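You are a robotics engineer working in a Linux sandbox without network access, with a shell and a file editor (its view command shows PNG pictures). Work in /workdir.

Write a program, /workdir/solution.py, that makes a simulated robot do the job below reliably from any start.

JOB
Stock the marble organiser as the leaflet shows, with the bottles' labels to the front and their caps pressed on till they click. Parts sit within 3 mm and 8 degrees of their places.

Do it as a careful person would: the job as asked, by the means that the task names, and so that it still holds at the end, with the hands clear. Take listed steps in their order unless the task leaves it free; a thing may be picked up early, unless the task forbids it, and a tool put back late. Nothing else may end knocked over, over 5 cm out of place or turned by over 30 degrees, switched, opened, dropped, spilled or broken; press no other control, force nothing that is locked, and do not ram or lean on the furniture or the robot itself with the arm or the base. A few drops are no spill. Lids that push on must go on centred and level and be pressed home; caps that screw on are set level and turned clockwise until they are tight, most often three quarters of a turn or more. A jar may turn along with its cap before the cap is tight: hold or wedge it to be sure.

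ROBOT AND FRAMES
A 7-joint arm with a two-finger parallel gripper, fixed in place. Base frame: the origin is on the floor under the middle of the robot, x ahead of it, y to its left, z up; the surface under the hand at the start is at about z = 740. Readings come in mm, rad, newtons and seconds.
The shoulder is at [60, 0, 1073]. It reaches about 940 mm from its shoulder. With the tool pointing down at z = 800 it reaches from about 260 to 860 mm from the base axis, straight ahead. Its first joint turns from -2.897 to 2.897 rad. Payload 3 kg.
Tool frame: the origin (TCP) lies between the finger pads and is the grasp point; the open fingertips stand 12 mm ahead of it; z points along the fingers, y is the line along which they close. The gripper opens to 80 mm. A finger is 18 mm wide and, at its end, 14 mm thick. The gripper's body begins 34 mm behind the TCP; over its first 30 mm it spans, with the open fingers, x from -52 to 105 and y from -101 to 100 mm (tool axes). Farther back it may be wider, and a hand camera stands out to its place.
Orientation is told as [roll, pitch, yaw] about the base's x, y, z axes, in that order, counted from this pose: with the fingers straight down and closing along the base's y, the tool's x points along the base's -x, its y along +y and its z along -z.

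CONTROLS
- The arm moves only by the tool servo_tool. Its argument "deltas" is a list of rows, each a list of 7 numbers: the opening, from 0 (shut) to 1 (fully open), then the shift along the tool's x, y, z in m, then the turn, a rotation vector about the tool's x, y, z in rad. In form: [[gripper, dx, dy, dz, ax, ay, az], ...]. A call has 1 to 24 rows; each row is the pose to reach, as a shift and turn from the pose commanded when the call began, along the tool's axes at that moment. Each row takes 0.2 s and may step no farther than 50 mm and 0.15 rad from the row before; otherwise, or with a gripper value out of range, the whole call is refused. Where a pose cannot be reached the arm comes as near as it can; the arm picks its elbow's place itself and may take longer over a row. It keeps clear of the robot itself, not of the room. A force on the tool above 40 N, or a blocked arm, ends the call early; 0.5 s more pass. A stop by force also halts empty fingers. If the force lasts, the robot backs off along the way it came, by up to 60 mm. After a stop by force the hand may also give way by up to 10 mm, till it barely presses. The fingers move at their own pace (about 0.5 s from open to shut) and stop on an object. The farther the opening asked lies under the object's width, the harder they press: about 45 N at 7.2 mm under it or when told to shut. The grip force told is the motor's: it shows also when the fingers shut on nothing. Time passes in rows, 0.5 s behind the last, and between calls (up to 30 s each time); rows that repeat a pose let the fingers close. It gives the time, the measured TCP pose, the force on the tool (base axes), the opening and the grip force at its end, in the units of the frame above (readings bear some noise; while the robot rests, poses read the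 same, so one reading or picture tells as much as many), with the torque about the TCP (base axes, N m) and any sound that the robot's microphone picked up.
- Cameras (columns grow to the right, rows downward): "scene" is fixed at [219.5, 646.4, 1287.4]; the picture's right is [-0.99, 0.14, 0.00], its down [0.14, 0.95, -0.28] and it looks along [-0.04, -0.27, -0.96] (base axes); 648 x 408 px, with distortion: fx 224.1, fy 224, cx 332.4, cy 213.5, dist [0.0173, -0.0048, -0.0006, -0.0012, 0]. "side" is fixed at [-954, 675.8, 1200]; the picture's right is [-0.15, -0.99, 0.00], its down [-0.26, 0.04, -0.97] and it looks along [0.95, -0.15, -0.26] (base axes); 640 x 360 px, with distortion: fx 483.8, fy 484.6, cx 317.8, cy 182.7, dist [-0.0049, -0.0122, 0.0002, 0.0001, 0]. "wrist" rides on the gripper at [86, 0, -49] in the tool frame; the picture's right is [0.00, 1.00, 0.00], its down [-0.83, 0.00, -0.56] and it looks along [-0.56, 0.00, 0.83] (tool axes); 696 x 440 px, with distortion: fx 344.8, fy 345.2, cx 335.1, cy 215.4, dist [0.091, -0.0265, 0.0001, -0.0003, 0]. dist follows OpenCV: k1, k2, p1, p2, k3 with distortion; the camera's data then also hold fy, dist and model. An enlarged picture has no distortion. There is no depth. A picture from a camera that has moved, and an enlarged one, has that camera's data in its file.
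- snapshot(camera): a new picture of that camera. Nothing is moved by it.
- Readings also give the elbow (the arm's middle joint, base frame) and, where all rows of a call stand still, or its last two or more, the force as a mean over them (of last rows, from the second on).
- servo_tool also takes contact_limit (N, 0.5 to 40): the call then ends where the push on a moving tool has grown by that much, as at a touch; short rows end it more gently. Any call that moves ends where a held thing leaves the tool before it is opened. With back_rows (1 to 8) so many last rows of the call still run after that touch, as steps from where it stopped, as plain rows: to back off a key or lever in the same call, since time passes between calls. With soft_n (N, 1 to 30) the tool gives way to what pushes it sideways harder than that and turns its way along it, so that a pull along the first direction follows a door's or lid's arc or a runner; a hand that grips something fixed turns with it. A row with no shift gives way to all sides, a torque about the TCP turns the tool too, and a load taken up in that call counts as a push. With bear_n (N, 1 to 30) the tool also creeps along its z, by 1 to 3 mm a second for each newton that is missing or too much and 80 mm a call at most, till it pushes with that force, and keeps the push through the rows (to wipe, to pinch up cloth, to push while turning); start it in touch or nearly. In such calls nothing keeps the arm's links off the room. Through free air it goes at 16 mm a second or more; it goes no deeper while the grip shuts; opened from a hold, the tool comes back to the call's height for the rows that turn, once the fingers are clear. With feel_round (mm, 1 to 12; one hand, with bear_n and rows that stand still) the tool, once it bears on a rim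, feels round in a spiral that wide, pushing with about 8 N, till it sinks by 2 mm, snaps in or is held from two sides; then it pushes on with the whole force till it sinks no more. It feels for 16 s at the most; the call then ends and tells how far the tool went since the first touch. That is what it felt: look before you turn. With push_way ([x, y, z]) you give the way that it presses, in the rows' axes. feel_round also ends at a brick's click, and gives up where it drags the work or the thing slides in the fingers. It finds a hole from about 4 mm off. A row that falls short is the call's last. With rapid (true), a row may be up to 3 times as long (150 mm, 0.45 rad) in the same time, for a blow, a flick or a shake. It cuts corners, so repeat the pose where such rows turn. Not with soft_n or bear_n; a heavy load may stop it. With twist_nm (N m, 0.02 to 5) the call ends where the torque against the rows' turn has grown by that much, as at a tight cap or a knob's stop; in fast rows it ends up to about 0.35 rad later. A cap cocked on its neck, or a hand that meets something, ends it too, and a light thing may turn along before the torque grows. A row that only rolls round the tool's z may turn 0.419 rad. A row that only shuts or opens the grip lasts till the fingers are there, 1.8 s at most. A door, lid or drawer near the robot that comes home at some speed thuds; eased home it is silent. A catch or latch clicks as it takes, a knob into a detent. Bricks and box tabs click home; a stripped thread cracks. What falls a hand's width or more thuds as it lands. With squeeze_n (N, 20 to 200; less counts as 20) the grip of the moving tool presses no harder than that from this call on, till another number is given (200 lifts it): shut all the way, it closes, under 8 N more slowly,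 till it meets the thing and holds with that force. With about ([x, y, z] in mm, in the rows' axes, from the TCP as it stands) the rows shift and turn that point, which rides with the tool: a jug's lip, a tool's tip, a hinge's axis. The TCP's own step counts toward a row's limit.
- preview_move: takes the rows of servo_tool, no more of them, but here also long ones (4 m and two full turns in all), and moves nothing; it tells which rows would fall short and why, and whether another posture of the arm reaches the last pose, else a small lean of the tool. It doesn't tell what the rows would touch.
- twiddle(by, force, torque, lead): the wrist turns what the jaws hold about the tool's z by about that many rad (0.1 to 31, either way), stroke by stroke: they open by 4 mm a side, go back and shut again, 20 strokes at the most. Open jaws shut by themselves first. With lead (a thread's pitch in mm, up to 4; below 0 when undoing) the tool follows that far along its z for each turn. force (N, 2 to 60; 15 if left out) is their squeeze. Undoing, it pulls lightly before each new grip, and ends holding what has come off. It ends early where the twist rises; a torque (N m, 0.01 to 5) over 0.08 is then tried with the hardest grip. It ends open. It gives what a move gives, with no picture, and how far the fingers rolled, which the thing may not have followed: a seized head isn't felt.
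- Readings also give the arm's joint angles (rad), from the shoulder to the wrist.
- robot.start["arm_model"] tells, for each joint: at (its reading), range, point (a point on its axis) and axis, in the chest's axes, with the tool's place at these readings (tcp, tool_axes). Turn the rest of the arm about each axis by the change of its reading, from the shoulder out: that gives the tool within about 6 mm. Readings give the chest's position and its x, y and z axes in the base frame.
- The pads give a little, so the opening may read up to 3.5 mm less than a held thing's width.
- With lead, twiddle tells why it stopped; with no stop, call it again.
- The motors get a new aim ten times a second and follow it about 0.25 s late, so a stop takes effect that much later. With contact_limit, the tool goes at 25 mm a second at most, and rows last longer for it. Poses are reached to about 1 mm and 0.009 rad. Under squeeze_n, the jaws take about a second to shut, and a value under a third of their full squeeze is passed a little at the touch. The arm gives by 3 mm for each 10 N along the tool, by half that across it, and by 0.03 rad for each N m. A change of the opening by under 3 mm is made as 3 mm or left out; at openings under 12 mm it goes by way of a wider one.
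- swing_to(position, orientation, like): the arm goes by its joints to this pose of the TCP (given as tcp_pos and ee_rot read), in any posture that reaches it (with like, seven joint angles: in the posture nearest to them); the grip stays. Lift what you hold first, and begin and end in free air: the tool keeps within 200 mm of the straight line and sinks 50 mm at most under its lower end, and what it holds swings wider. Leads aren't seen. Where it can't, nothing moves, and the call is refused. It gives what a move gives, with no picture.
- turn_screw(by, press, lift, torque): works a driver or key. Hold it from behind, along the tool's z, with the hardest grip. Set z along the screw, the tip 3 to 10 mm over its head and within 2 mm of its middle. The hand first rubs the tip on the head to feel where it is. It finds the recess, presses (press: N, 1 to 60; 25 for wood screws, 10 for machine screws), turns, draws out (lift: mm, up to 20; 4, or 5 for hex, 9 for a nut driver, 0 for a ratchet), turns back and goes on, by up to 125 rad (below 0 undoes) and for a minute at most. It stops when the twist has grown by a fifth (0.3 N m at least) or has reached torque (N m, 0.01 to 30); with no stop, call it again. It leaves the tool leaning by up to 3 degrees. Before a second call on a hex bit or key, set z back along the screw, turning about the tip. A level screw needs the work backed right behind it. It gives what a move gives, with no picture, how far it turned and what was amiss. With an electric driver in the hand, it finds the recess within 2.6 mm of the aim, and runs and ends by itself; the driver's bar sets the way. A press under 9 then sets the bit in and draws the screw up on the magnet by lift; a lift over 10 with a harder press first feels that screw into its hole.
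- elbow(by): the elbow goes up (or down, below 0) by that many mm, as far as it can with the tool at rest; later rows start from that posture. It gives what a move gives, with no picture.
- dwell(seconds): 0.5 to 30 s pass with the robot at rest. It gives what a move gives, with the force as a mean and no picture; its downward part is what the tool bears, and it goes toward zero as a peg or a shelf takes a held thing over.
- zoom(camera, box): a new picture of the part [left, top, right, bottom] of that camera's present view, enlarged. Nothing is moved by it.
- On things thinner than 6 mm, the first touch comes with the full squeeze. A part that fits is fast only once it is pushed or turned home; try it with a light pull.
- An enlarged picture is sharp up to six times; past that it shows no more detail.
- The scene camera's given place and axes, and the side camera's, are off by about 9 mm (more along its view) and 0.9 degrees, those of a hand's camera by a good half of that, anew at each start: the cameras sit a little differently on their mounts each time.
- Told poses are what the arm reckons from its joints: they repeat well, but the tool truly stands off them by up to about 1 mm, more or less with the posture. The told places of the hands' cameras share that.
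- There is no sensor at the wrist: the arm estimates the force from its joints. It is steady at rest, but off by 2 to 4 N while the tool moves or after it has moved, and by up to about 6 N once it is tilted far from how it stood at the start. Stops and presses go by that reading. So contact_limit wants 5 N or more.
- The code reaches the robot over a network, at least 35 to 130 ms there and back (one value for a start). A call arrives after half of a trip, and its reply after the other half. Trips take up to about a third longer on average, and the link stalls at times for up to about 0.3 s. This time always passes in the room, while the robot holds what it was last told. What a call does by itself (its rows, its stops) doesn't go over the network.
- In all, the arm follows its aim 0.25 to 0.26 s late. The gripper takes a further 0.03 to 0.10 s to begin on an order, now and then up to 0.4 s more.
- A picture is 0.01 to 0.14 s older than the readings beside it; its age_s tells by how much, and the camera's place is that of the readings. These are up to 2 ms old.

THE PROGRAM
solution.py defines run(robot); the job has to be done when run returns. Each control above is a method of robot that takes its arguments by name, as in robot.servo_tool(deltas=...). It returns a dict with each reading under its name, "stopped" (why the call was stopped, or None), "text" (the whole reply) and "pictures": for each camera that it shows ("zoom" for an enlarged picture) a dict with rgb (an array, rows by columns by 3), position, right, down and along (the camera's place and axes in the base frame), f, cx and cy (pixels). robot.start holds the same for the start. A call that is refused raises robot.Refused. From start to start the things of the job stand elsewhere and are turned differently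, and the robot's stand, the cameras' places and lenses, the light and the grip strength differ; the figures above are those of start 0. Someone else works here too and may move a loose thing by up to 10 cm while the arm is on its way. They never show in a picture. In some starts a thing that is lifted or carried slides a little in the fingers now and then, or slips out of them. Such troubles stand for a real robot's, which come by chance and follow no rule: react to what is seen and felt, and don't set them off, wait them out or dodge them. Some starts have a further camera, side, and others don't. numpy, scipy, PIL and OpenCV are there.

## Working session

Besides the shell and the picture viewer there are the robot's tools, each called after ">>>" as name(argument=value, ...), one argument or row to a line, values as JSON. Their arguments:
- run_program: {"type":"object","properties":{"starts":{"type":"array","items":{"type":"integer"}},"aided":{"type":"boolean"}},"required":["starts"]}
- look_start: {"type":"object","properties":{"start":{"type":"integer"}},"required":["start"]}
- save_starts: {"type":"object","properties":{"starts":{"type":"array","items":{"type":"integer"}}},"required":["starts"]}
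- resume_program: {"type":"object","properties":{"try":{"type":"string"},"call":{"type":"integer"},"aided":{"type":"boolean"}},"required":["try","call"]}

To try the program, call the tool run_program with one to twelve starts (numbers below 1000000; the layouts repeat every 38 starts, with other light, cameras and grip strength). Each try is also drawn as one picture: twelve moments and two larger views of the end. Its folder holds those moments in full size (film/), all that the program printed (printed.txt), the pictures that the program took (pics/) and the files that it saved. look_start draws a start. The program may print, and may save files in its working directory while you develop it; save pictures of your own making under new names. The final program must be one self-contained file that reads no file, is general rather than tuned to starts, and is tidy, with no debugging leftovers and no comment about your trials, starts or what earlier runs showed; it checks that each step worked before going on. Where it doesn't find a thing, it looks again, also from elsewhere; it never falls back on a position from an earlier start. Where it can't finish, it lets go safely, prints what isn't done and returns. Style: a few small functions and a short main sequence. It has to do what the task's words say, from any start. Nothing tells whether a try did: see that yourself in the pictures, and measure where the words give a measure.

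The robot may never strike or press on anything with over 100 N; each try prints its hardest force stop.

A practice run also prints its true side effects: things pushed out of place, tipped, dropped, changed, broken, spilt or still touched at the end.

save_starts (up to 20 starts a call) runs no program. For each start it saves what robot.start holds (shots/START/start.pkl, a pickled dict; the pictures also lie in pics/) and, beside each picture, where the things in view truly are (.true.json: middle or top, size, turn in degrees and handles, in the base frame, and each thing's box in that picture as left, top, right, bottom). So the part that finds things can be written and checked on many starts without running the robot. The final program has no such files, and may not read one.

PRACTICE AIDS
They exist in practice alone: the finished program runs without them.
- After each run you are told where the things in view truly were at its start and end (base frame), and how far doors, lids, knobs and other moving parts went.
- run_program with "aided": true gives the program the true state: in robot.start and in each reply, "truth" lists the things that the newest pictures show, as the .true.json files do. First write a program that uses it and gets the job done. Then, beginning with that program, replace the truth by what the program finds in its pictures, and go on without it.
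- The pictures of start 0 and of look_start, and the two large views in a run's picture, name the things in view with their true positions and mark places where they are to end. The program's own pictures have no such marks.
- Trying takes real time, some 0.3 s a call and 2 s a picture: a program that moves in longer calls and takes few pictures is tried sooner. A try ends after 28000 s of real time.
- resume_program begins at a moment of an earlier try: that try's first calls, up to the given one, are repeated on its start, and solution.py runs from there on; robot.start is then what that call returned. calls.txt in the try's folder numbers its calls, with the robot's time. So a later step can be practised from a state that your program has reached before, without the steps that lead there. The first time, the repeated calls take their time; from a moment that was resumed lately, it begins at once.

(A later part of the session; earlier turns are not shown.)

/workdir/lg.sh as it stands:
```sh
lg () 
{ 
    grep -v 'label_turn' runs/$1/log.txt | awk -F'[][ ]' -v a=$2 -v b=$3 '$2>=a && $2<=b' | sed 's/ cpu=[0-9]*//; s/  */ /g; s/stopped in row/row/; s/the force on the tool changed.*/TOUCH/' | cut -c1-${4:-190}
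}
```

```bash
cd /workdir && for d in runs/024_* runs/027_*; do n=$(awk '/INSPECT/{f=1} f&&/STOCK/{print $NF}' $d/log.txt | tr '\n' ' '); c=$(grep -c "STOCK card" $d/log.txt); t=$(grep -c "TAKE card" $d/log.txt); echo "$d inspect-redo: $n stock-card $c take-card $t"; done; . ./lg.sh; lg 027_start46 368 496 170 | grep -v "snapshot\|resid"
```

```text
runs/024_start23 inspect-redo:  stock-card 1 take-card 1
runs/024_start25 inspect-redo:  stock-card 1 take-card 1
runs/024_start27 inspect-redo:  stock-card 1 take-card 1
runs/024_start28 inspect-redo:  stock-card 1 take-card 1
runs/024_start31 inspect-redo:  stock-card 1 take-card 1
runs/024_start32 inspect-redo:  stock-card 1 take-card 1
runs/024_start33 inspect-redo:  stock-card 1 take-card 1
runs/024_start34 inspect-redo:  stock-card 0 take-card 0
runs/024_start36 inspect-redo:  stock-card 1 take-card 1
runs/024_start37 inspect-redo:  stock-card 1 take-card 1
runs/024_start38 inspect-redo:  stock-card 1 take-card 1
runs/024_start39 inspect-redo:  stock-card 1 take-card 1
runs/027_start34 inspect-redo:  stock-card 1 take-card 1
runs/027_start41 inspect-redo:  stock-card 1 take-card 1
runs/027_start42 inspect-redo:  stock-card 1 take-card 1
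runs/027_start43 inspect-redo:  stock-card 1 take-card 1
runs/027_start44 inspect-redo:  stock-card 1 take-card 1
runs/027_start45 inspect-redo:  stock-card 1 take-card 1
runs/027_start46 inspect-redo: card  stock-card 2 take-card 2
runs/027_start47 inspect-redo:  stock-card 1 take-card 1
runs/027_start48 inspect-redo:  stock-card 1 take-card 2
runs/027_start49 inspect-redo:  stock-card 1 take-card 1
runs/027_start50 inspect-redo:  stock-card 1 take-card 1
runs/027_start51 inspect-redo:  stock-card 1 take-card 1
[368 t=613] swing 0 [364.9 401.5 877.7] [ 0.3 -0.1 79.9] F [-0.4 -2. -1.3] gap 79.9 0.1 
[369 t=613] SITS sewing kit
[369 t=613] align#78 sewing kit n=2 s=0.88 d=[ 0.4 -0.9 -0.2] rv[-0.6 -0.3 0.1] -> [369.3 423.9 745.8] rv[ 0. -0.9 135. ]
[369 t=613] sits -> True
[369 t=613] in_place -> True
[369 t=613] STOCK card
[369 t=613] choose -> staged=False grasp [ 0. 0. 46.] rpy[0. 0. 0.] open 19 target [98. 4. 6.] rv[0. 0. 0.]
[369 t=613] TAKE card
[370 t=616] servo 1 {'squeeze_n': 20} [365. 401.3 877.9] [ 0.2 -0.1 79.7] F [-0.6 -1.6 -1.6] gap 18.8 0.1 
[371 t=619] swing 0 [738. 139.3 850. ] [-0.2 0.2 44.9] F [ 0.3 -1.9 -0.9] gap 18.8 0.1 
[372 t=619] align#79 card n=1 s=0.80 d=[ 0.8 -0.2 -0.2] rv[ 0. 0. -0.3] -> [738.9 137.5 743.8] rv[ 0. 0. 44.6]
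[373 t=623] servo 13 {'contact_limit': 7} [738.5 137.8 790.1] [-0.2 0.2 44.9] F [ 0.6 -0.6 -1. ] gap 18.8 0.1 
[374 t=623] align#80 card n=2 s=0.84 d=[-0. 0.1 0. ] rv[ 0. 0. -0.1] -> [738.9 137.6 743.8] rv[ 0. 0. 44.5]
[375 t=625] servo 1 {'squeeze_n': 20} [738.5 137.7 789.9] [-0.2 0.2 44.7] F [-1.6 -2. -0.4] gap 3.0 30.8 
[376 t=626] servo 5 [738.4 137.5 849.8] [-0.1 0.2 44.7] F [ 1.2 -1.7 -2.9] gap 3.0 18.8 
[376 t=626] SET_IN card
[377 t=627] servo 1 [738.6 137.9 859.4] [-0.1 0.2 44.7] F [ 1.7 -0.8 -1.6] gap 3.0 18.9 
[378 t=631] servo 16 [517.4 378.9 860.5] [ 0. 0. -44.7] F [ 0.4 -2.3 -2.5] gap 3.0 18.4 
[379 t=632] servo 2 [517.5 378.8 837.7] [ 0. 0. -45.2] F [ 1.1 -0.4 -0.7] gap 3.0 18.0 
[380 t=632] align#81 organiser n=1 s=0.82 d=[ 0.3 -0.2 -0.5] rv[0. 0. 0.] -> [445.5 445.1 739.5] rv[ 0. 0. -45.1]
[380 t=632] SINK
[381 t=633] servo 2 [518. 378.9 821.4] [ 0. 0. -45.2] F [ 0.9 -0.9 -1.9] gap 3.0 18.3 
[382 t=635] servo 4 {'contact_limit': 7} [517. 378.9 806.9] [ 0. 0. -45.2] F [ 0.1 -1.2 -0.4] gap 3.0 18.7 
[383 t=638] servo 12 {'contact_limit': 6} [517. 379. 792.1] [ 0. 0. -45.2] F [ 0.7 -1.8 -0.5] gap 3.0 18.4 STOP row 12: TOUCH
[383 t=638] sink -> 0.556337079779837
[384 t=639] servo 1 {'squeeze_n': 20} [517. 379. 792.1] [ 0. 0. -45.2] F [ 0.4 -1.3 -1.1] gap 11.0 0.0 
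[385 t=641] servo 6 [516.7 378.8 852.3] [ 0. 0. -45.2] F [-1.2 -1.5 -1.5] gap 11.0 0.1 
[385 t=641] IN_PLACE card
[386 t=642] servo 1 {'squeeze_n': 20} [516.7 378.7 852.1] [ 0. 0. -45.2] F [-1.2 -1.6 -1.6] gap 80.0 0.0 
[387 t=643] servo 1 [516.6 378.8 859.4] [ 0. 0. -45.1] F [ 1.2 -1.5 -3.3] gap 80.0 0.0 
[388 t=645] swing 0 [495.5 374.6 884.3] [ 0. 0. 10.1] F [-0.3 0.3 -2.1] gap 80.0 0.0 
[390 t=648] swing 0 [513.8 356.9 884.3] [ 0.1 0.1 79.8] F [-0.8 -0.4 -0.8] gap 80.0 0.0 
[391 t=648] SITS card
[391 t=648] align#82 card n=2 s=0.90 d=[-0.1 -0.4 -0.4] rv[-0.1 -0.1 -0.2] -> [517.1 378.7 745.6] rv[ -0.2 -0. -45.4]
[391 t=648] sits -> True
[391 t=648] in_place -> True
[391 t=648] STOCK cotton pad jar
[391 t=648] choose -> staged=False grasp [ 0. 0. 32.] rpy[ 0. 0. 60.] open 66 target [ 54. -56. 6.] rv[ 0. 0. 30.]
[391 t=648] TAKE cotton pad jar
[392 t=650] servo 1 {'squeeze_n': 20} [513.8 357. 884.3] [ 0.1 0.1 79.7] F [-0.5 -0.7 -0.8] gap 65.9 0.1 
[393 t=652] swing 0 [581.1 197.9 832.7] [ 0.2 0. 14.9] F [ 0.4 -1.6 -1.7] gap 65.9 0.1 
[394 t=652] align#83 cotton pad jar n=1 s=0.75 d=[ 0.1 -0.4 -0. ] rv[0. 0. 0.] -> [581.2 198. 740. ] rv[ 0. 0. -45.1]
[395 t=655] servo 13 {'contact_limit': 7} [581.2 198.2 771.4] [ 0.2 0. 15.1] F [ 1.5 -1.6 -0.9] gap 65.9 0.0 
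[396 t=655] align#84 cotton pad jar n=2 s=0.76 d=[0. 0.1 0.1] rv[0. 0. 0.] -> [581.2 198. 740.1] rv[ 0. 0. -45.1]
[397 t=657] servo 1 {'squeeze_n': 20} [581.3 198.2 771.6] [ 0.2 0. 15.1] F [ 1.5 -1.6 -0.7] gap 49.4 18.8 
[398 t=659] servo 5 [581.2 198.2 832.1] [ 0.2 0. 15.1] F [ 0.9 -1.3 -2.1] gap 49.4 18.5 
[398 t=659] SET_IN cotton pad jar
[399 t=662] servo 11 [444.1 366.8 822.4] [-0.2 -0.1 44.8] F [ 1.6 -1. -2.8] gap 49.4 18.9 
[400 t=662] align#85 organiser n=1 s=0.86 d=[-0.1 0. -0.2] rv[0. 0. 0.] -> [445.4 445.5 739.8] rv[ 0. 0. -45.1]
[400 t=662] SINK
[401 t=663] servo 2 [443.5 368. 807.5] [-0.1 -0.1 44.8] F [ 0.3 -0.5 -1.7] gap 49.4 19.1 
[402 t=664] servo 4 {'contact_limit': 7} [444.4 367.8 792.3] [-0.1 0.1 45.3] F [ 0.2 -1.7 -0.9] gap 49.4 18.8 
[403 t=668] servo 12 {'contact_limit': 9} [444.8 367.2 777.9] [-0.1 0.1 45.3] F [-0.8 -0.7 1. ] gap 49.3 18.6 STOP row 12: TOUCH
[403 t=668] sink -> 0.6017992740155478
[404 t=669] servo 1 {'squeeze_n': 20} [444.8 367.2 777.9] [-0.1 0.1 45.3] F [-0.1 -0.1 -0.3] gap 57.3 0.1 
[405 t=671] servo 6 [444.5 367.9 838.1] [-0.1 0.1 45.3] F [-0.2 -1.9 -0.7] gap 57.3 0.1 
[405 t=671] IN_PLACE cotton pad jar
[406 t=672] servo 1 {'squeeze_n': 20} [444.5 367.9 838.1] [-0.1 0.1 45.3] F [ 0. -2. -0.8] gap 80.0 0.1 
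[407 t=674] swing 0 [421.8 363.5 877.3] [ 0.1 -0.1 10. ] F [ 0.8 -0.9 -1.2] gap 80.0 0.0 
[409 t=676] swing 0 [440.3 346.3 877.6] [ 0.1 -0.2 79.9] F [ 1. -0.3 -0.8] gap 80.0 0.0 
[410 t=676] SITS cotton pad jar
[410 t=676] align#86 cotton pad jar n=2 s=0.66 d=[ 0.9 0. -0. ] rv[ 0.2 -0.1 0. ] -> [444.8 367.5 746. ] rv[ 0.1 -0.2 -14.9]
[410 t=676] sits -> True
[410 t=676] in_place -> True
[410 t=676] STOCK bath salts jar
[410 t=676] choose -> staged=False grasp [ 0. 0. 40.] rpy[ 0. -37.5 60. ] open 58 target [130. -60. 6.] rv[ 0. 0. 75.]
[410 t=676] TAKE bath salts jar
[411 t=678] servo 1 {'squeeze_n': 20} [440.2 346.4 877.7] [ 0.1 -0.2 79.8] F [ 0.8 -0.2 -0.7] gap 57.9 0.1 
[412 t=682] swing 0 [913.9 239.6 839.9] [ 0. -37.4 14.9] F [ 0.6 -2.2 -2.5] gap 57.9 0.0 
[413 t=682] align#87 bath salts jar n=1 s=0.81 d=[ 0.1 0.2 -0.3] rv[0. 0. 0.] -> [913.6 240.2 739.7] rv[ 0. 0. -45.1]
[414 t=685] servo 13 {'contact_limit': 7} [913.7 240.4 779.8] [ -0.1 -37.4 15. ] F [ 0.7 -2.1 -0.8] gap 57.9 0.0 
[415 t=685] align#88 bath salts jar n=2 s=0.76 d=[ 0.1 -0. -0.1] rv[0. 0. 0.] -> [913.7 240.1 739.6] rv[ 0. 0. -45.1]
[416 t=687] servo 1 {'squeeze_n': 20} [913.7 240.4 779.6] [ 0. -37.4 14.9] F [ 0.9 -2.1 -0.9] gap 41.4 18.5 
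[417 t=688] servo 6 [913.4 240.1 839.9] [ 0. -37.4 15. ] F [-1.5 -1.8 -3. ] gap 41.4 18.8 
[417 t=688] SET_IN bath salts jar
[418 t=692] servo 14 [761.2 268.3 809.7] [ 11.9 -33.7 40.5] F [ 1.2 -1.5 -2.3] gap 41.4 18.4 
[419 t=696] servo 14 [494.5 311. 831.5] [ 0. -37.3 89.8] F [ 1.2 -1.7 -2.5] gap 41.4 18.4 
[420 t=696] align#89 organiser n=1 s=0.87 d=[ 0.6 -0.5 -0.5] rv[0. 0. 0.] -> [445.5 444.7 739.5] rv[ 0. 0. -45.1]
[420 t=696] SINK
[421 t=697] servo 2 [494.6 309.9 815.9] [ 0. -37.4 89.8] F [ 2.1 -0.4 -1.6] gap 41.4 18.1 
[422 t=698] servo 4 {'contact_limit': 7} [494.9 310.7 799.8] [ 0.1 -37.3 89.7] F [ 1.3 -1.9 -1.5] gap 41.4 18.4 
[423 t=702] servo 13 {'contact_limit': 9} [495.5 310.9 785.4] [ 0. -37.3 89.7] F [ 2.2 -0.7 -1.8] gap 41.4 18.9 STOP row 13: TOUCH
[423 t=702] sink -> -0.1165467824530424
[424 t=703] servo 1 {'squeeze_n': 20} [495.5 310.8 785.4] [ 0.1 -37.3 89.7] F [ 2.2 -0.8 -1.7] gap 49.4 0.1 
[425 t=705] servo 6 [494.8 310.7 845.1] [ 0.1 -37.3 89.7] F [ 0.5 -1.7 -2.4] gap 49.4 0.1 
[425 t=705] IN_PLACE bath salts jar
[426 t=706] servo 1 {'squeeze_n': 20} [494.8 310.8 844.9] [ 0.1 -37.3 89.7] F [ 0.7 -1.6 -2.4] gap 80.0 0.0 
[427 t=707] servo 2 [494.3 311.1 884.9] [ 0. -37.3 89.7] F [ 1.7 -2.7 -2.7] gap 80.0 0.0 
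[428 t=710] swing 0 [473.2 306.9 885.2] [ 0. -0.1 9.6] F [ 0.5 -0.9 -0.4] gap 80.0 0.1 
[429 t=711] servo 1 [473.3 307. 882.9] [0. 0. 9.6] F [-0.6 -1.1 -1. ] gap 80.0 0.0 
[431 t=714] swing 0 [491.1 289.6 883.1] [ 0.3 -0.1 79.9] F [ 1.5 0.8 -1.7] gap 80.0 0.1 
[432 t=714] SITS bath salts jar
[432 t=714] align#90 bath salts jar n=2 s=0.79 d=[ 0.6 -0.4 0.1] rv[-0.1 0.1 -0. ] -> [495.4 311. 746.1] rv[-0.1 0.1 29.7]
[432 t=714] sits -> True
[432 t=714] in_place -> True
[432 t=714] STOCK bamboo lid
[432 t=714] choose -> staged=False grasp [ 0. 0. 25.] rpy[ 0. 0. 60.] open 31 target [ 0. 0. 37.] rv[0. 0. 0.]
[432 t=714] TAKE bamboo lid
[433 t=717] servo 1 {'squeeze_n': 20} [491.1 289.7 883.1] [ 0.3 -0.1 79.9] F [ 1. 1.1 -1.8] gap 30.9 0.0 
[434 t=719] swing 0 [616.3 108.1 824.8] [ 0.1 -0.1 14.7] F [ 0.1 -2.5 -1.1] gap 30.9 0.1 
[435 t=719] align#91 bamboo lid n=1 s=0.75 d=[-0. -0.2 0. ] rv[0. 0. 0.] -> [616.4 108.6 740. ] rv[ 0. 0. -45.1]
[436 t=722] servo 12 {'contact_limit': 7} [616. 108.2 764.8] [ 0.1 -0.1 14.8] F [-0.1 -0.7 -1.2] gap 30.9 0.1 
[437 t=722] align#92 bamboo lid n=2 s=0.71 d=[ 0. -0.1 0. ] rv[0. 0. 0.] -> [616.5 108.6 740.1] rv[ 0. 0. -45.1]
[438 t=724] servo 1 {'squeeze_n': 20} [616. 108.3 765. ] [ 0.1 -0.1 14.9] F [-0.2 -0.9 -0.8] gap 14.8 18.2 
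[439 t=725] servo 5 [616.2 108.4 825.3] [ 0.1 -0.1 14.8] F [ 0.9 -0.4 -3. ] gap 14.8 17.5 
[439 t=725] SET_IN bamboo lid
[440 t=726] servo 2 [616.8 108.5 859.5] [ 0.1 -0.1 14.8] F [ 0.3 -1.8 -2.1] gap 14.8 18.4 
[441 t=730] servo 15 [443.9 367.3 860.3] [ 0.1 -0.3 44.9] F [ 1.5 -1. -0.5] gap 14.8 17.6 
[442 t=731] servo 1 [444.5 367.1 853.4] [ 0.2 -0.4 44.8] F [-0.9 -2. -0.4] gap 14.8 18.1 
[443 t=731] align#93 cotton pad jar n=1 s=0.60 d=[-0. -0.3 0.1] rv[ 0. 0. -0.] -> [444.7 367.2 746.1] rv[ 0.1 -0.2 -14.9]
[443 t=731] SINK
[444 t=732] servo 2 [444.1 367.1 838.5] [ 0.2 -0.4 44.9] F [-0.6 -2.8 0.1] gap 15.1 18.7 
[445 t=734] servo 4 {'contact_limit': 7} [444.3 366.1 823.5] [ 0.2 -0.4 44.8] F [ 0.3 -1.4 -1.8] gap 15.1 18.7 
[446 t=737] servo 12 {'contact_limit': 9} [444.8 366. 807.8] [ 0.2 -0.3 44.9] F [-0.3 -0.6 -1.3] gap 15.1 18.9 STOP row 12: TOUCH
[446 t=737] sink -> -0.2465683625441365
[447 t=738] servo 1 {'squeeze_n': 20} [444.8 366. 807.7] [ 0.2 -0.3 44.9] F [ 0.2 -0.5 -2.3] gap 23.1 0.1 
[448 t=740] servo 6 [443.8 366. 868. ] [ 0.2 -0.4 44.9] F [-1. -1.4 -2.8] gap 23.1 0.0 
[448 t=740] PRESS bamboo lid
[449 t=741] servo 1 {'squeeze_n': 20} [443.9 366.1 868. ] [ 0.2 -0.4 44.9] F [-0.9 -1.3 -2.9] gap 0.0 6.7 
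[450 t=742] swing 0 [445.1 366.5 855.1] [ 0. 0.2 44.9] F [-0.1 -1.3 0. ] gap 0.0 6.7 
[451 t=744] servo 5 {'contact_limit': 7} [445.2 366.6 826.7] [ 0. 0.2 44.9] F [ 1.1 -0.8 -0.8] gap 0.0 6.5 
[452 t=746] servo 10 {'contact_limit': 15} [446.2 367.2 820.1] [ 0. 0.2 44.9] F [ 0.3 -1.2 -0.4] gap 0.0 7.0 STOP row 7: TOUCH
[453 t=748] servo 4 [444.9 366. 854.4] [ 0. 0.2 44.9] F [ 0.1 -1.1 -0.7] gap 0.0 7.1 
[453 t=748] press -> True
[453 t=748] IN_PLACE bamboo lid
[454 t=749] servo 1 {'squeeze_n': 20} [444.9 366.1 854.4] [ 0. 0.2 44.9] F [-0.1 -1.2 -0.9] gap 80.0 0.0 
[455 t=751] swing 0 [423.3 363.3 905.3] [0.1 0. 9.8] F [ 1.5 -2. -1.5] gap 80.0 0.2 
[457 t=754] swing 0 [440.5 345.4 905.1] [ 0.2 0.1 79.8] F [ 1.3 -1.5 -0.8] gap 80.0 0.1 
[458 t=754] SITS bamboo lid
[458 t=754] align#94 bamboo lid n=2 s=0.82 d=[ 1. 0. -0.7] rv[ 0.8 -0.6 0. ] -> [445.7 367.2 782.3] rv[ 0.8 -0.8 -15. ]
[458 t=754] sits -> True
[458 t=754] in_place -> True
[458 t=754] IN_PLACE cotton pad jar
[459 t=757] swing 0 [421.9 363.9 886.6] [-0.1 -0.1 9.9] F [-0.4 -1.5 -1.2] gap 80.0 0.1 
[461 t=759] swing 0 [440.4 346. 886.6] [ 0. -0.1 79.8] F [ 0. -0.1 -2.4] gap 80.0 0.2 
[462 t=759] SITS cotton pad jar
[462 t=759] align#95 cotton pad jar n=2 s=0.82 d=[1.1 0. 0.1] rv[0.9 0.3 0. ] -> [445. 367.4 746.1] rv[ 0.9 0.1 -14.9]
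[462 t=759] sits -> True
[462 t=759] in_place -> True
[462 t=759] STOCK cork
[462 t=759] choose -> staged=False grasp [ 0. 0. 22.] rpy[ 0. 0. 105.] open 57 target [ 0. 0. 46.] rv[ -0. -0. -90.]
[462 t=759] TAKE cork
[463 t=761] servo 1 {'squeeze_n': 20} [440.4 346. 886.7] [ 0. -0.1 79.7] F [ 0. -0.1 -2.3] gap 57.0 0.0 
[464 t=764] swing 0 [686. 428.7 860.6] [ 0.1 0.2 59.8] F [-0.4 -1.5 -2.7] gap 57.0 0.0 
[465 t=765] servo 2 [686.3 429. 822.2] [ 0. 0.2 59.9] F [ 1.1 -1.6 -0.9] gap 57.0 0.0 
[466 t=765] align#96 cork n=1 s=0.86 d=[-0. -0.4 0. ] rv[0. 0. 0.] -> [686. 428.4 740. ] rv[ 0. 0. -45.1]
[467 t=768] servo 12 {'contact_limit': 7} [686. 428.6 762.4] [ 0.1 0.2 59.9] F [ 0.3 -0.3 -1.5] gap 57.0 0.1 
[468 t=768] align#97 cork n=2 s=0.74 d=[-0. -0.1 -0. ] rv[0. 0. 0.] -> [686. 428.4 740. ] rv[ 0. 0. -45.1]
[469 t=770] servo 1 {'squeeze_n': 20} [685.9 428.6 762.4] [ 0.1 0.2 59.9] F [ 0. -0.1 -1.3] gap 40.0 17.6 
[470 t=772] servo 6 [685.8 428.3 822.3] [ 0.1 0.2 59.9] F [-0.1 -1. -3.3] gap 40.0 17.9 
[470 t=772] SET_IN cork
[471 t=774] servo 4 [685.6 428.2 884.4] [ 0.1 0.3 59.9] F [ 0.5 -1.2 -2.4] gap 40.0 17.3 
[472 t=777] servo 14 [495.9 311.1 885.1] [ 0.1 0.4 44.7] F [ 0.5 -1.7 -1.5] gap 40.0 18.0 
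[473 t=778] servo 2 [496. 310.9 859.2] [-0.1 0.1 44.7] F [-0.6 -0.8 -0.3] gap 40.0 17.8 
[474 t=778] align#98 bath salts jar n=1 s=0.81 d=[-0.1 -0.2 0.3] rv[ 0. -0. -0.] -> [495.5 310.9 746.4] rv[-0.1 0.1 29.7]
[474 t=778] SINK
[475 t=779] servo 2 [496. 311.4 844.6] [-0.1 0.1 44.7] F [ 1.1 -1.5 -0.8] gap 40.0 18.0 
[476 t=780] servo 4 {'contact_limit': 7} [495.3 311.1 829.9] [-0.1 0.1 44.7] F [-0.7 -0.4 -1.2] gap 40.0 17.6 
[477 t=784] servo 12 {'contact_limit': 9} [495.3 310.6 815.8] [-0.1 0.1 44.7] F [-0.5 -0.9 -0.8] gap 40.0 17.3 STOP row 12: TOUCH
[477 t=784] sink -> 1.0519192120425478
[478 t=785] servo 1 {'squeeze_n': 20} [495.4 310.6 815.8] [-0.1 0.1 44.7] F [ 0.1 -0.5 -1.8] gap 48.0 0.0 
[479 t=787] servo 7 [495.3 310.6 875.4] [-0.1 0.1 44.7] F [ 0.7 -1.8 -2.6] gap 48.0 0.1 
[479 t=787] PRESS cork
[480 t=789] servo 1 {'squeeze_n': 20} [495.4 310.6 875.3] [-0.1 0.1 44.7] F [ 0.6 -2. -2.4] gap 0.0 8.3 
[481 t=791] swing 0 [495.8 310.5 859.6] [-0.2 0.2 29.9] F [ 1.6 -1.2 -2.5] gap 0.0 8.0 
[482 t=792] servo 5 {'contact_limit': 7} [495.5 310.5 832.4] [-0.1 0.2 30. ] F [ 0.5 -2.5 -1.1] gap 0.0 8.5 
[483 t=794] servo 10 {'contact_limit': 15} [496.2 311.7 825.2] [-0.1 0. 30. ] F [-0.6 -1.6 1.6] gap 0.0 8.0 STOP row 7: TOUCH
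[484 t=796] servo 4 [494.9 310.7 859.7] [-0.1 0. 30. ] F [ 0.2 -0.3 -2.1] gap 0.0 8.1 
[484 t=796] press -> True
[484 t=796] IN_PLACE cork
[485 t=797] servo 1 {'squeeze_n': 20} [494.9 310.7 859.6] [-0.1 0. 30. ] F [ 0.1 -0.6 -1.9] gap 80.0 0.1 
[486 t=798] swing 0 [473.7 307.2 912.3] [0. 0. 9.8] F [ 1.4 -0.6 -2. ] gap 80.0 0.0 
[488 t=801] swing 0 [491.5 289.4 911.8] [ 0. 0. 80.] F [-0.2 -1.5 -1.6] gap 80.0 0.0 
[489 t=801] SITS cork
[489 t=801] align#99 cork n=2 s=0.78 d=[-0.2 0.5 -0.5] rv[0.8 0.3 0. ] -> [495.8 311.6 791.6] rv[ 0.7 -0.2 -60.3]
[489 t=801] sits -> True
[489 t=801] in_place -> True
[489 t=801] IN_PLACE bath salts jar
[490 t=804] swing 0 [472.9 307.1 889.2] [-0.2 0. 10. ] F [ 1.8 -0.6 -0.2] gap 80.0 0.1 
[492 t=807] swing 0 [490.7 288.9 889. ] [ 0. 0.1 80. ] F [-0.1 -1.3 -0.6] gap 80.0 0.0 
[493 t=807] SITS bath salts jar
[493 t=807] align#100 bath salts jar n=2 s=0.85 d=[ 0.6 -0.2 -0.2] rv[ 0. 0.3 -0. ] -> [495.3 311.2 745.8] rv[-0.1 0.2 29.7]
[493 t=807] sits -> True
[493 t=807] in_place -> True
[493 t=807] INSPECT
[494 t=810] swing 0 [361.9 438.4 940.2] [ 0. -0.1 4.9] F [ 2.2 -0.9 -1.7] gap 80.0 0.2 
[496 t=812] swing 0 [386.4 386.5 940.4] [ 0.1 -0.1 45. ] F [ 0.5 -1. -1.9] gap 80.0 0.1 
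```

```bash
cd /workdir && . ./lg.sh; lg 027_start34 114 140 170 | grep -v "snapshot\|resid\|swing"; echo; lg 027_start49 230 256 170 | grep -v "snapshot\|resid\|swing"; echo; lg 027_start50 228 262 170 | grep -v "snapshot\|resid\|swing"
```

```text
[116 t=212] SITS lotion bottle
[116 t=212] align#27 lotion bottle n=2 s=0.87 d=[-0. 0.6 0. ] rv[0. 0. 0.5] -> [602.9 -3.7 746. ] rv[ 0. 0. -89.6]
[116 t=212] align#28 lotion bottle n=2 s=0.86 d=[-0. -0.1 0.3] rv[0. 0. 0.] -> [602.8 -3.7 746.3] rv[ 0. -0. -89.6]
[116 t=212] sits -> True
[116 t=212] in_place -> True
[116 t=212] STOCK cap
[116 t=212] choose -> staged=False grasp [ 0. 0. 15.] rpy[ 0. 0. 120.] open 37 target [ 0. 0. 58.] rv[ 0. 0. -15.]
[116 t=212] TAKE cap
[117 t=216] servo 1 {'squeeze_n': 20} [583.6 -16.7 889.6] [ 0.1 0. 34.8] F [-0.1 -0.1 -0.1] gap 36.8 0.0 
[119 t=218] align#29 cap n=1 s=0.72 d=[-0.7 -0.1 -0.1] rv[0. 0. 0.] -> [453.7 272.9 739.9] rv[ 0. 0. -90.]
[120 t=221] servo 13 {'contact_limit': 7} [453.8 272.9 754.7] [ 0.1 0.1 29.9] F [-3.8 0.5 1.9] gap 36.8 0.0 
[121 t=221] align#30 cap n=2 s=0.39 d=[-0. -0. 0.] rv[0. 0. 0.] -> [453.7 272.9 739.9] rv[ 0. 0. -90.]
[122 t=223] servo 1 {'squeeze_n': 20} [453.8 272.9 754.9] [ 0.1 0. 29.9] F [-3.8 0.6 2. ] gap 0.0 0.0 
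[122 t=223] PRINT cap: the fingers closed to 0.0 mm
[122 t=223] RECOVER
[123 t=225] servo 6 [453.1 272.9 815.2] [ 0.1 0. 29.9] F [-2. -0.7 0.3] gap 0.0 0.0 
[123 t=225] SEARCH cap
[124 t=226] servo 1 {'squeeze_n': 20} [453.3 273.1 815.3] [ 0.1 0. 29.9] F [-1.9 -0.5 0.2] gap 79.4 0.0 
[132 t=238] strays -> ['cap']
[132 t=238] strays -> ['cap']
[132 t=238] strays -> ['cap']
[132 t=238] strays -> ['cap']
[132 t=238] FIND cap
[132 t=238] any_way_up -> cap n=4 s=0.16 mid [457.4 277.8 825.1] tilt 47 low 72
[132 t=238] any_way_up -> cap n=4 s=0.87 mid [528.7 278.6 747.2] tilt 4 low -1
[140 t=259] any_way_up -> cap n=8 s=0.87 mid [528.7 278.5 747.2] tilt 4 low -1
[140 t=259] find -> cap mid [528.7 278.5 747.2] tilt 4 low -1
[140 t=259] choose -> staged=False grasp [ 0. 0. 15.] rpy[ 0. 0. -165.] open 37 target [ 0. 0. 58.] rv[ -0. -0. -90.]
[140 t=259] TAKE cap

[233 t=445] SITS conditioner bottle
[233 t=445] align#45 conditioner bottle n=2 s=0.88 d=[-0.2 -0.1 0. ] rv[0. 0. 3.9] -> [501.3 392.4 746. ] rv[ -0. -0. -90.]
[233 t=445] align#46 conditioner bottle n=2 s=0.88 d=[ 0. 0.1 -0.2] rv[ 0. -0. 0.] -> [501.4 392.4 745.8] rv[ 0. -0. -90.]
[233 t=445] sits -> True
[233 t=445] in_place -> True
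[233 t=445] STOCK cap
[233 t=445] choose -> staged=False grasp [ 0. 0. 15.] rpy[ 0. 0. 150.] open 37 target [ 0. 0. 58.] rv[ 0. 0. -15.]
[233 t=445] TAKE cap
[234 t=448] servo 1 {'squeeze_n': 20} [483.1 379.4 892.6] [ 0. 0. 35.1] F [-0.1 1. -1.7] gap 38.1 0.0 
[236 t=450] align#47 cap n=1 s=0.70 d=[ 0.3 -0.4 0.1] rv[0. 0. 0.] -> [351.9 671.9 740.1] rv[ 0. 0. -90.]
[237 t=453] servo 12 {'contact_limit': 7} [352. 672. 755.6] [ 0.1 0. 59.7] F [-1. -0.2 -1. ] gap 38.1 0.1 
[238 t=453] align#48 cap n=2 s=0.38 d=[-0. 0. -0.] rv[0. 0. 0.] -> [351.9 671.9 740.1] rv[ 0. 0. -90.]
[239 t=455] servo 1 {'squeeze_n': 20} [352. 672. 755.2] [ 0.1 0. 60.2] F [-1.6 0.7 -2.1] gap 0.0 20.6 
[239 t=455] PRINT cap: the fingers closed to 0.0 mm
[239 t=455] RECOVER
[240 t=457] servo 6 [352.2 672.2 814.9] [ 0.1 0. 60.2] F [ 0.9 2.6 -0.9] gap 0.0 21.5 
[240 t=457] SEARCH cap
[241 t=458] servo 1 {'squeeze_n': 20} [351.8 672.2 815.2] [ 0.1 0. 60.2] F [ 1.5 2.6 -0.6] gap 80.1 0.0 
[249 t=477] strays -> ['cap']
[249 t=477] strays -> ['cap']
[249 t=477] strays -> ['cap']
[249 t=477] strays -> ['cap']
[249 t=477] FIND cap
[249 t=477] any_way_up -> cap n=4 s=0.15 mid [358. 681.4 814.6] tilt 132 low 61
[249 t=477] any_way_up -> cap n=4 s=0.89 mid [358.5 749.6 747.1] tilt 4 low -1

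[230 t=414] SITS bath gel bottle
[230 t=414] align#51 bath gel bottle n=2 s=0.90 d=[-0.6 -0.5 0. ] rv[0. 0. 0.3] -> [500.3 421.6 746. ] rv[ 0. 0. -44.7]
[230 t=414] align#52 bath gel bottle n=2 s=0.90 d=[0. 0.1 0. ] rv[ 0.2 -0. 0. ] -> [500.4 421.7 746. ] rv[ 0.2 -0.1 -44.7]
[230 t=414] sits -> True
[230 t=414] in_place -> True
[230 t=414] STOCK cap
[230 t=414] choose -> staged=False grasp [ 0. 0. 15.] rpy[ 0. 0. 135.] open 37 target [ 0. 0. 58.] rv[ -0. -0. -90.]
[230 t=414] TAKE cap
[231 t=418] servo 1 {'squeeze_n': 20} [497.4 399.6 892.6] [ 0.2 0. 80. ] F [-0.3 -1.1 0.3] gap 36.9 0.0 
[233 t=420] align#53 cap n=1 s=0.74 d=[-0.3 -0.2 0. ] rv[ 0. 0. -0.] -> [ 88.6 508.8 740. ] rv[ 0. 0. -45.]
[234 t=423] servo 12 {'contact_limit': 7} [ 88.5 508.9 754.9] [ 0.2 0. 90.1] F [ 2.9 0.3 -0.9] gap 36.9 0.2 
[235 t=423] align#54 cap n=2 s=0.49 d=[-0. -0. 0.] rv[ 0. 0. -0.] -> [ 88.6 508.8 740. ] rv[ 0. 0. -45.]
[236 t=425] servo 1 {'squeeze_n': 20} [ 88.6 508.7 754.9] [ 0.2 0. 90.1] F [ 2.9 0.1 -0.8] gap 0.0 33.1 
[236 t=425] PRINT cap: the fingers closed to 0.0 mm
[236 t=425] RECOVER
[237 t=427] servo 6 [ 88.4 508.5 814.6] [ 0.2 0. 90.1] F [ 2.9 -0.6 0. ] gap 0.0 33.6 
[237 t=427] SEARCH cap
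[238 t=428] servo 1 {'squeeze_n': 20} [ 88.3 508.6 814.8] [ 0.2 0. 90.1] F [ 3. -0.5 0.2] gap 80.0 0.1 
[246 t=441] strays -> ['cap']
[246 t=441] strays -> ['cap']
[246 t=441] strays -> ['cap']
[246 t=441] strays -> ['cap']
[246 t=441] FIND cap
[246 t=441] any_way_up -> cap n=4 s=0.00 mid [ 89.3 514.3 750.7] tilt 90 low -0
[246 t=441] any_way_up -> cap n=4 s=0.84 mid [113.1 567.7 747.1] tilt 1 low -0
[254 t=462] any_way_up -> cap n=8 s=0.83 mid [112.9 567.6 747.2] tilt 4 low -1
[254 t=462] find -> cap mid [112.9 567.6 747.2] tilt 4 low -1
[254 t=462] choose -> staged=False grasp [ 0. 0. 15.] rpy[ 0. 0. -150.] open 37 target [ 0. 0. 58.] rv[ -0. -0. -165.]
[254 t=462] TAKE cap
[255 t=470] servo 1 {'squeeze_n': 20} [144.9 551.9 877.1] [ 0.2 -0.2 153.9] F [ 0.4 -1.7 0.6] gap 36.9 0.1 
[257 t=474] align#55 cap n=1 s=0.70 d=[-0.1 0.1 0.1] rv[-0. -0. 0.] -> [113.4 567.9 739.6] rv[ -5.3 -2.6 165.3]
[258 t=477] servo 12 {'contact_limit': 7} [112.2 567.8 754.5] [ 0.1 -4.1 15.6] F [ 0.4 -2.9 0.6] gap 36.9 0.0 
[259 t=477] align#56 cap n=2 s=0.61 d=[ 0.1 -0.1 0. ] rv[-0. -0. 0.] -> [113.4 567.8 739.6] rv[ -5.3 -2.6 165.3]
[260 t=479] servo 1 {'squeeze_n': 20} [112.2 567.7 754.6] [ 0.1 -4.1 15.6] F [ 0.4 -2.9 0.5] gap 21.4 17.0 
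[261 t=480] servo 5 [112.2 566.7 814.5] [ 0.1 -4. 15.6] F [ 1.6 -1.7 1.1] gap 21.4 17.0 
[261 t=480] SET_IN cap
[262 t=482] servo 3 [112. 567.3 860.1] [ 0.1 -4. 15.6] F [ 0.4 -1.2 -0.2] gap 21.4 16.2 
```

```bash
cd /workdir && cp -r src src_bak2 && cat ed.py && awk 'length>120{print FILENAME": "FNR": "length}' src/*.py; python3 -m pyflakes solution.py 2>&1 | head; python3 -m pycodestyle --version 2>&1 | head -1
```

```text
def sub(p,a,b,n=1):
    p='/workdir/src/'+p if '/' not in p and p[1]=='_' else p
    s=open(p).read(); assert a in s,(p,a); open(p,'w').write(s.replace(a,b) if n==0 else s.replace(a,b,n))
def cut(p,a,b,new):
    p='/workdir/src/'+p; s=open(p).read(); i=s.index(a); j=s.index(b,i) if b else len(s); open(p,'w').write(s[:i]+new+s[j:])
src/b_data.py: 113: 123
src/d_see.py: 256: 128
src/d_see.py: 258: 125
src/d_see.py: 278: 123
src/d_see.py: 285: 125
src/e_kin.py: 75: 127
src/f_plan.py: 121: 121
src/h_job.py: 54: 123
src/h_job.py: 152: 125
src/h_job.py: 403: 138
python3.13: No module named pyflakes
python3.13: No module named pycodestyle
```

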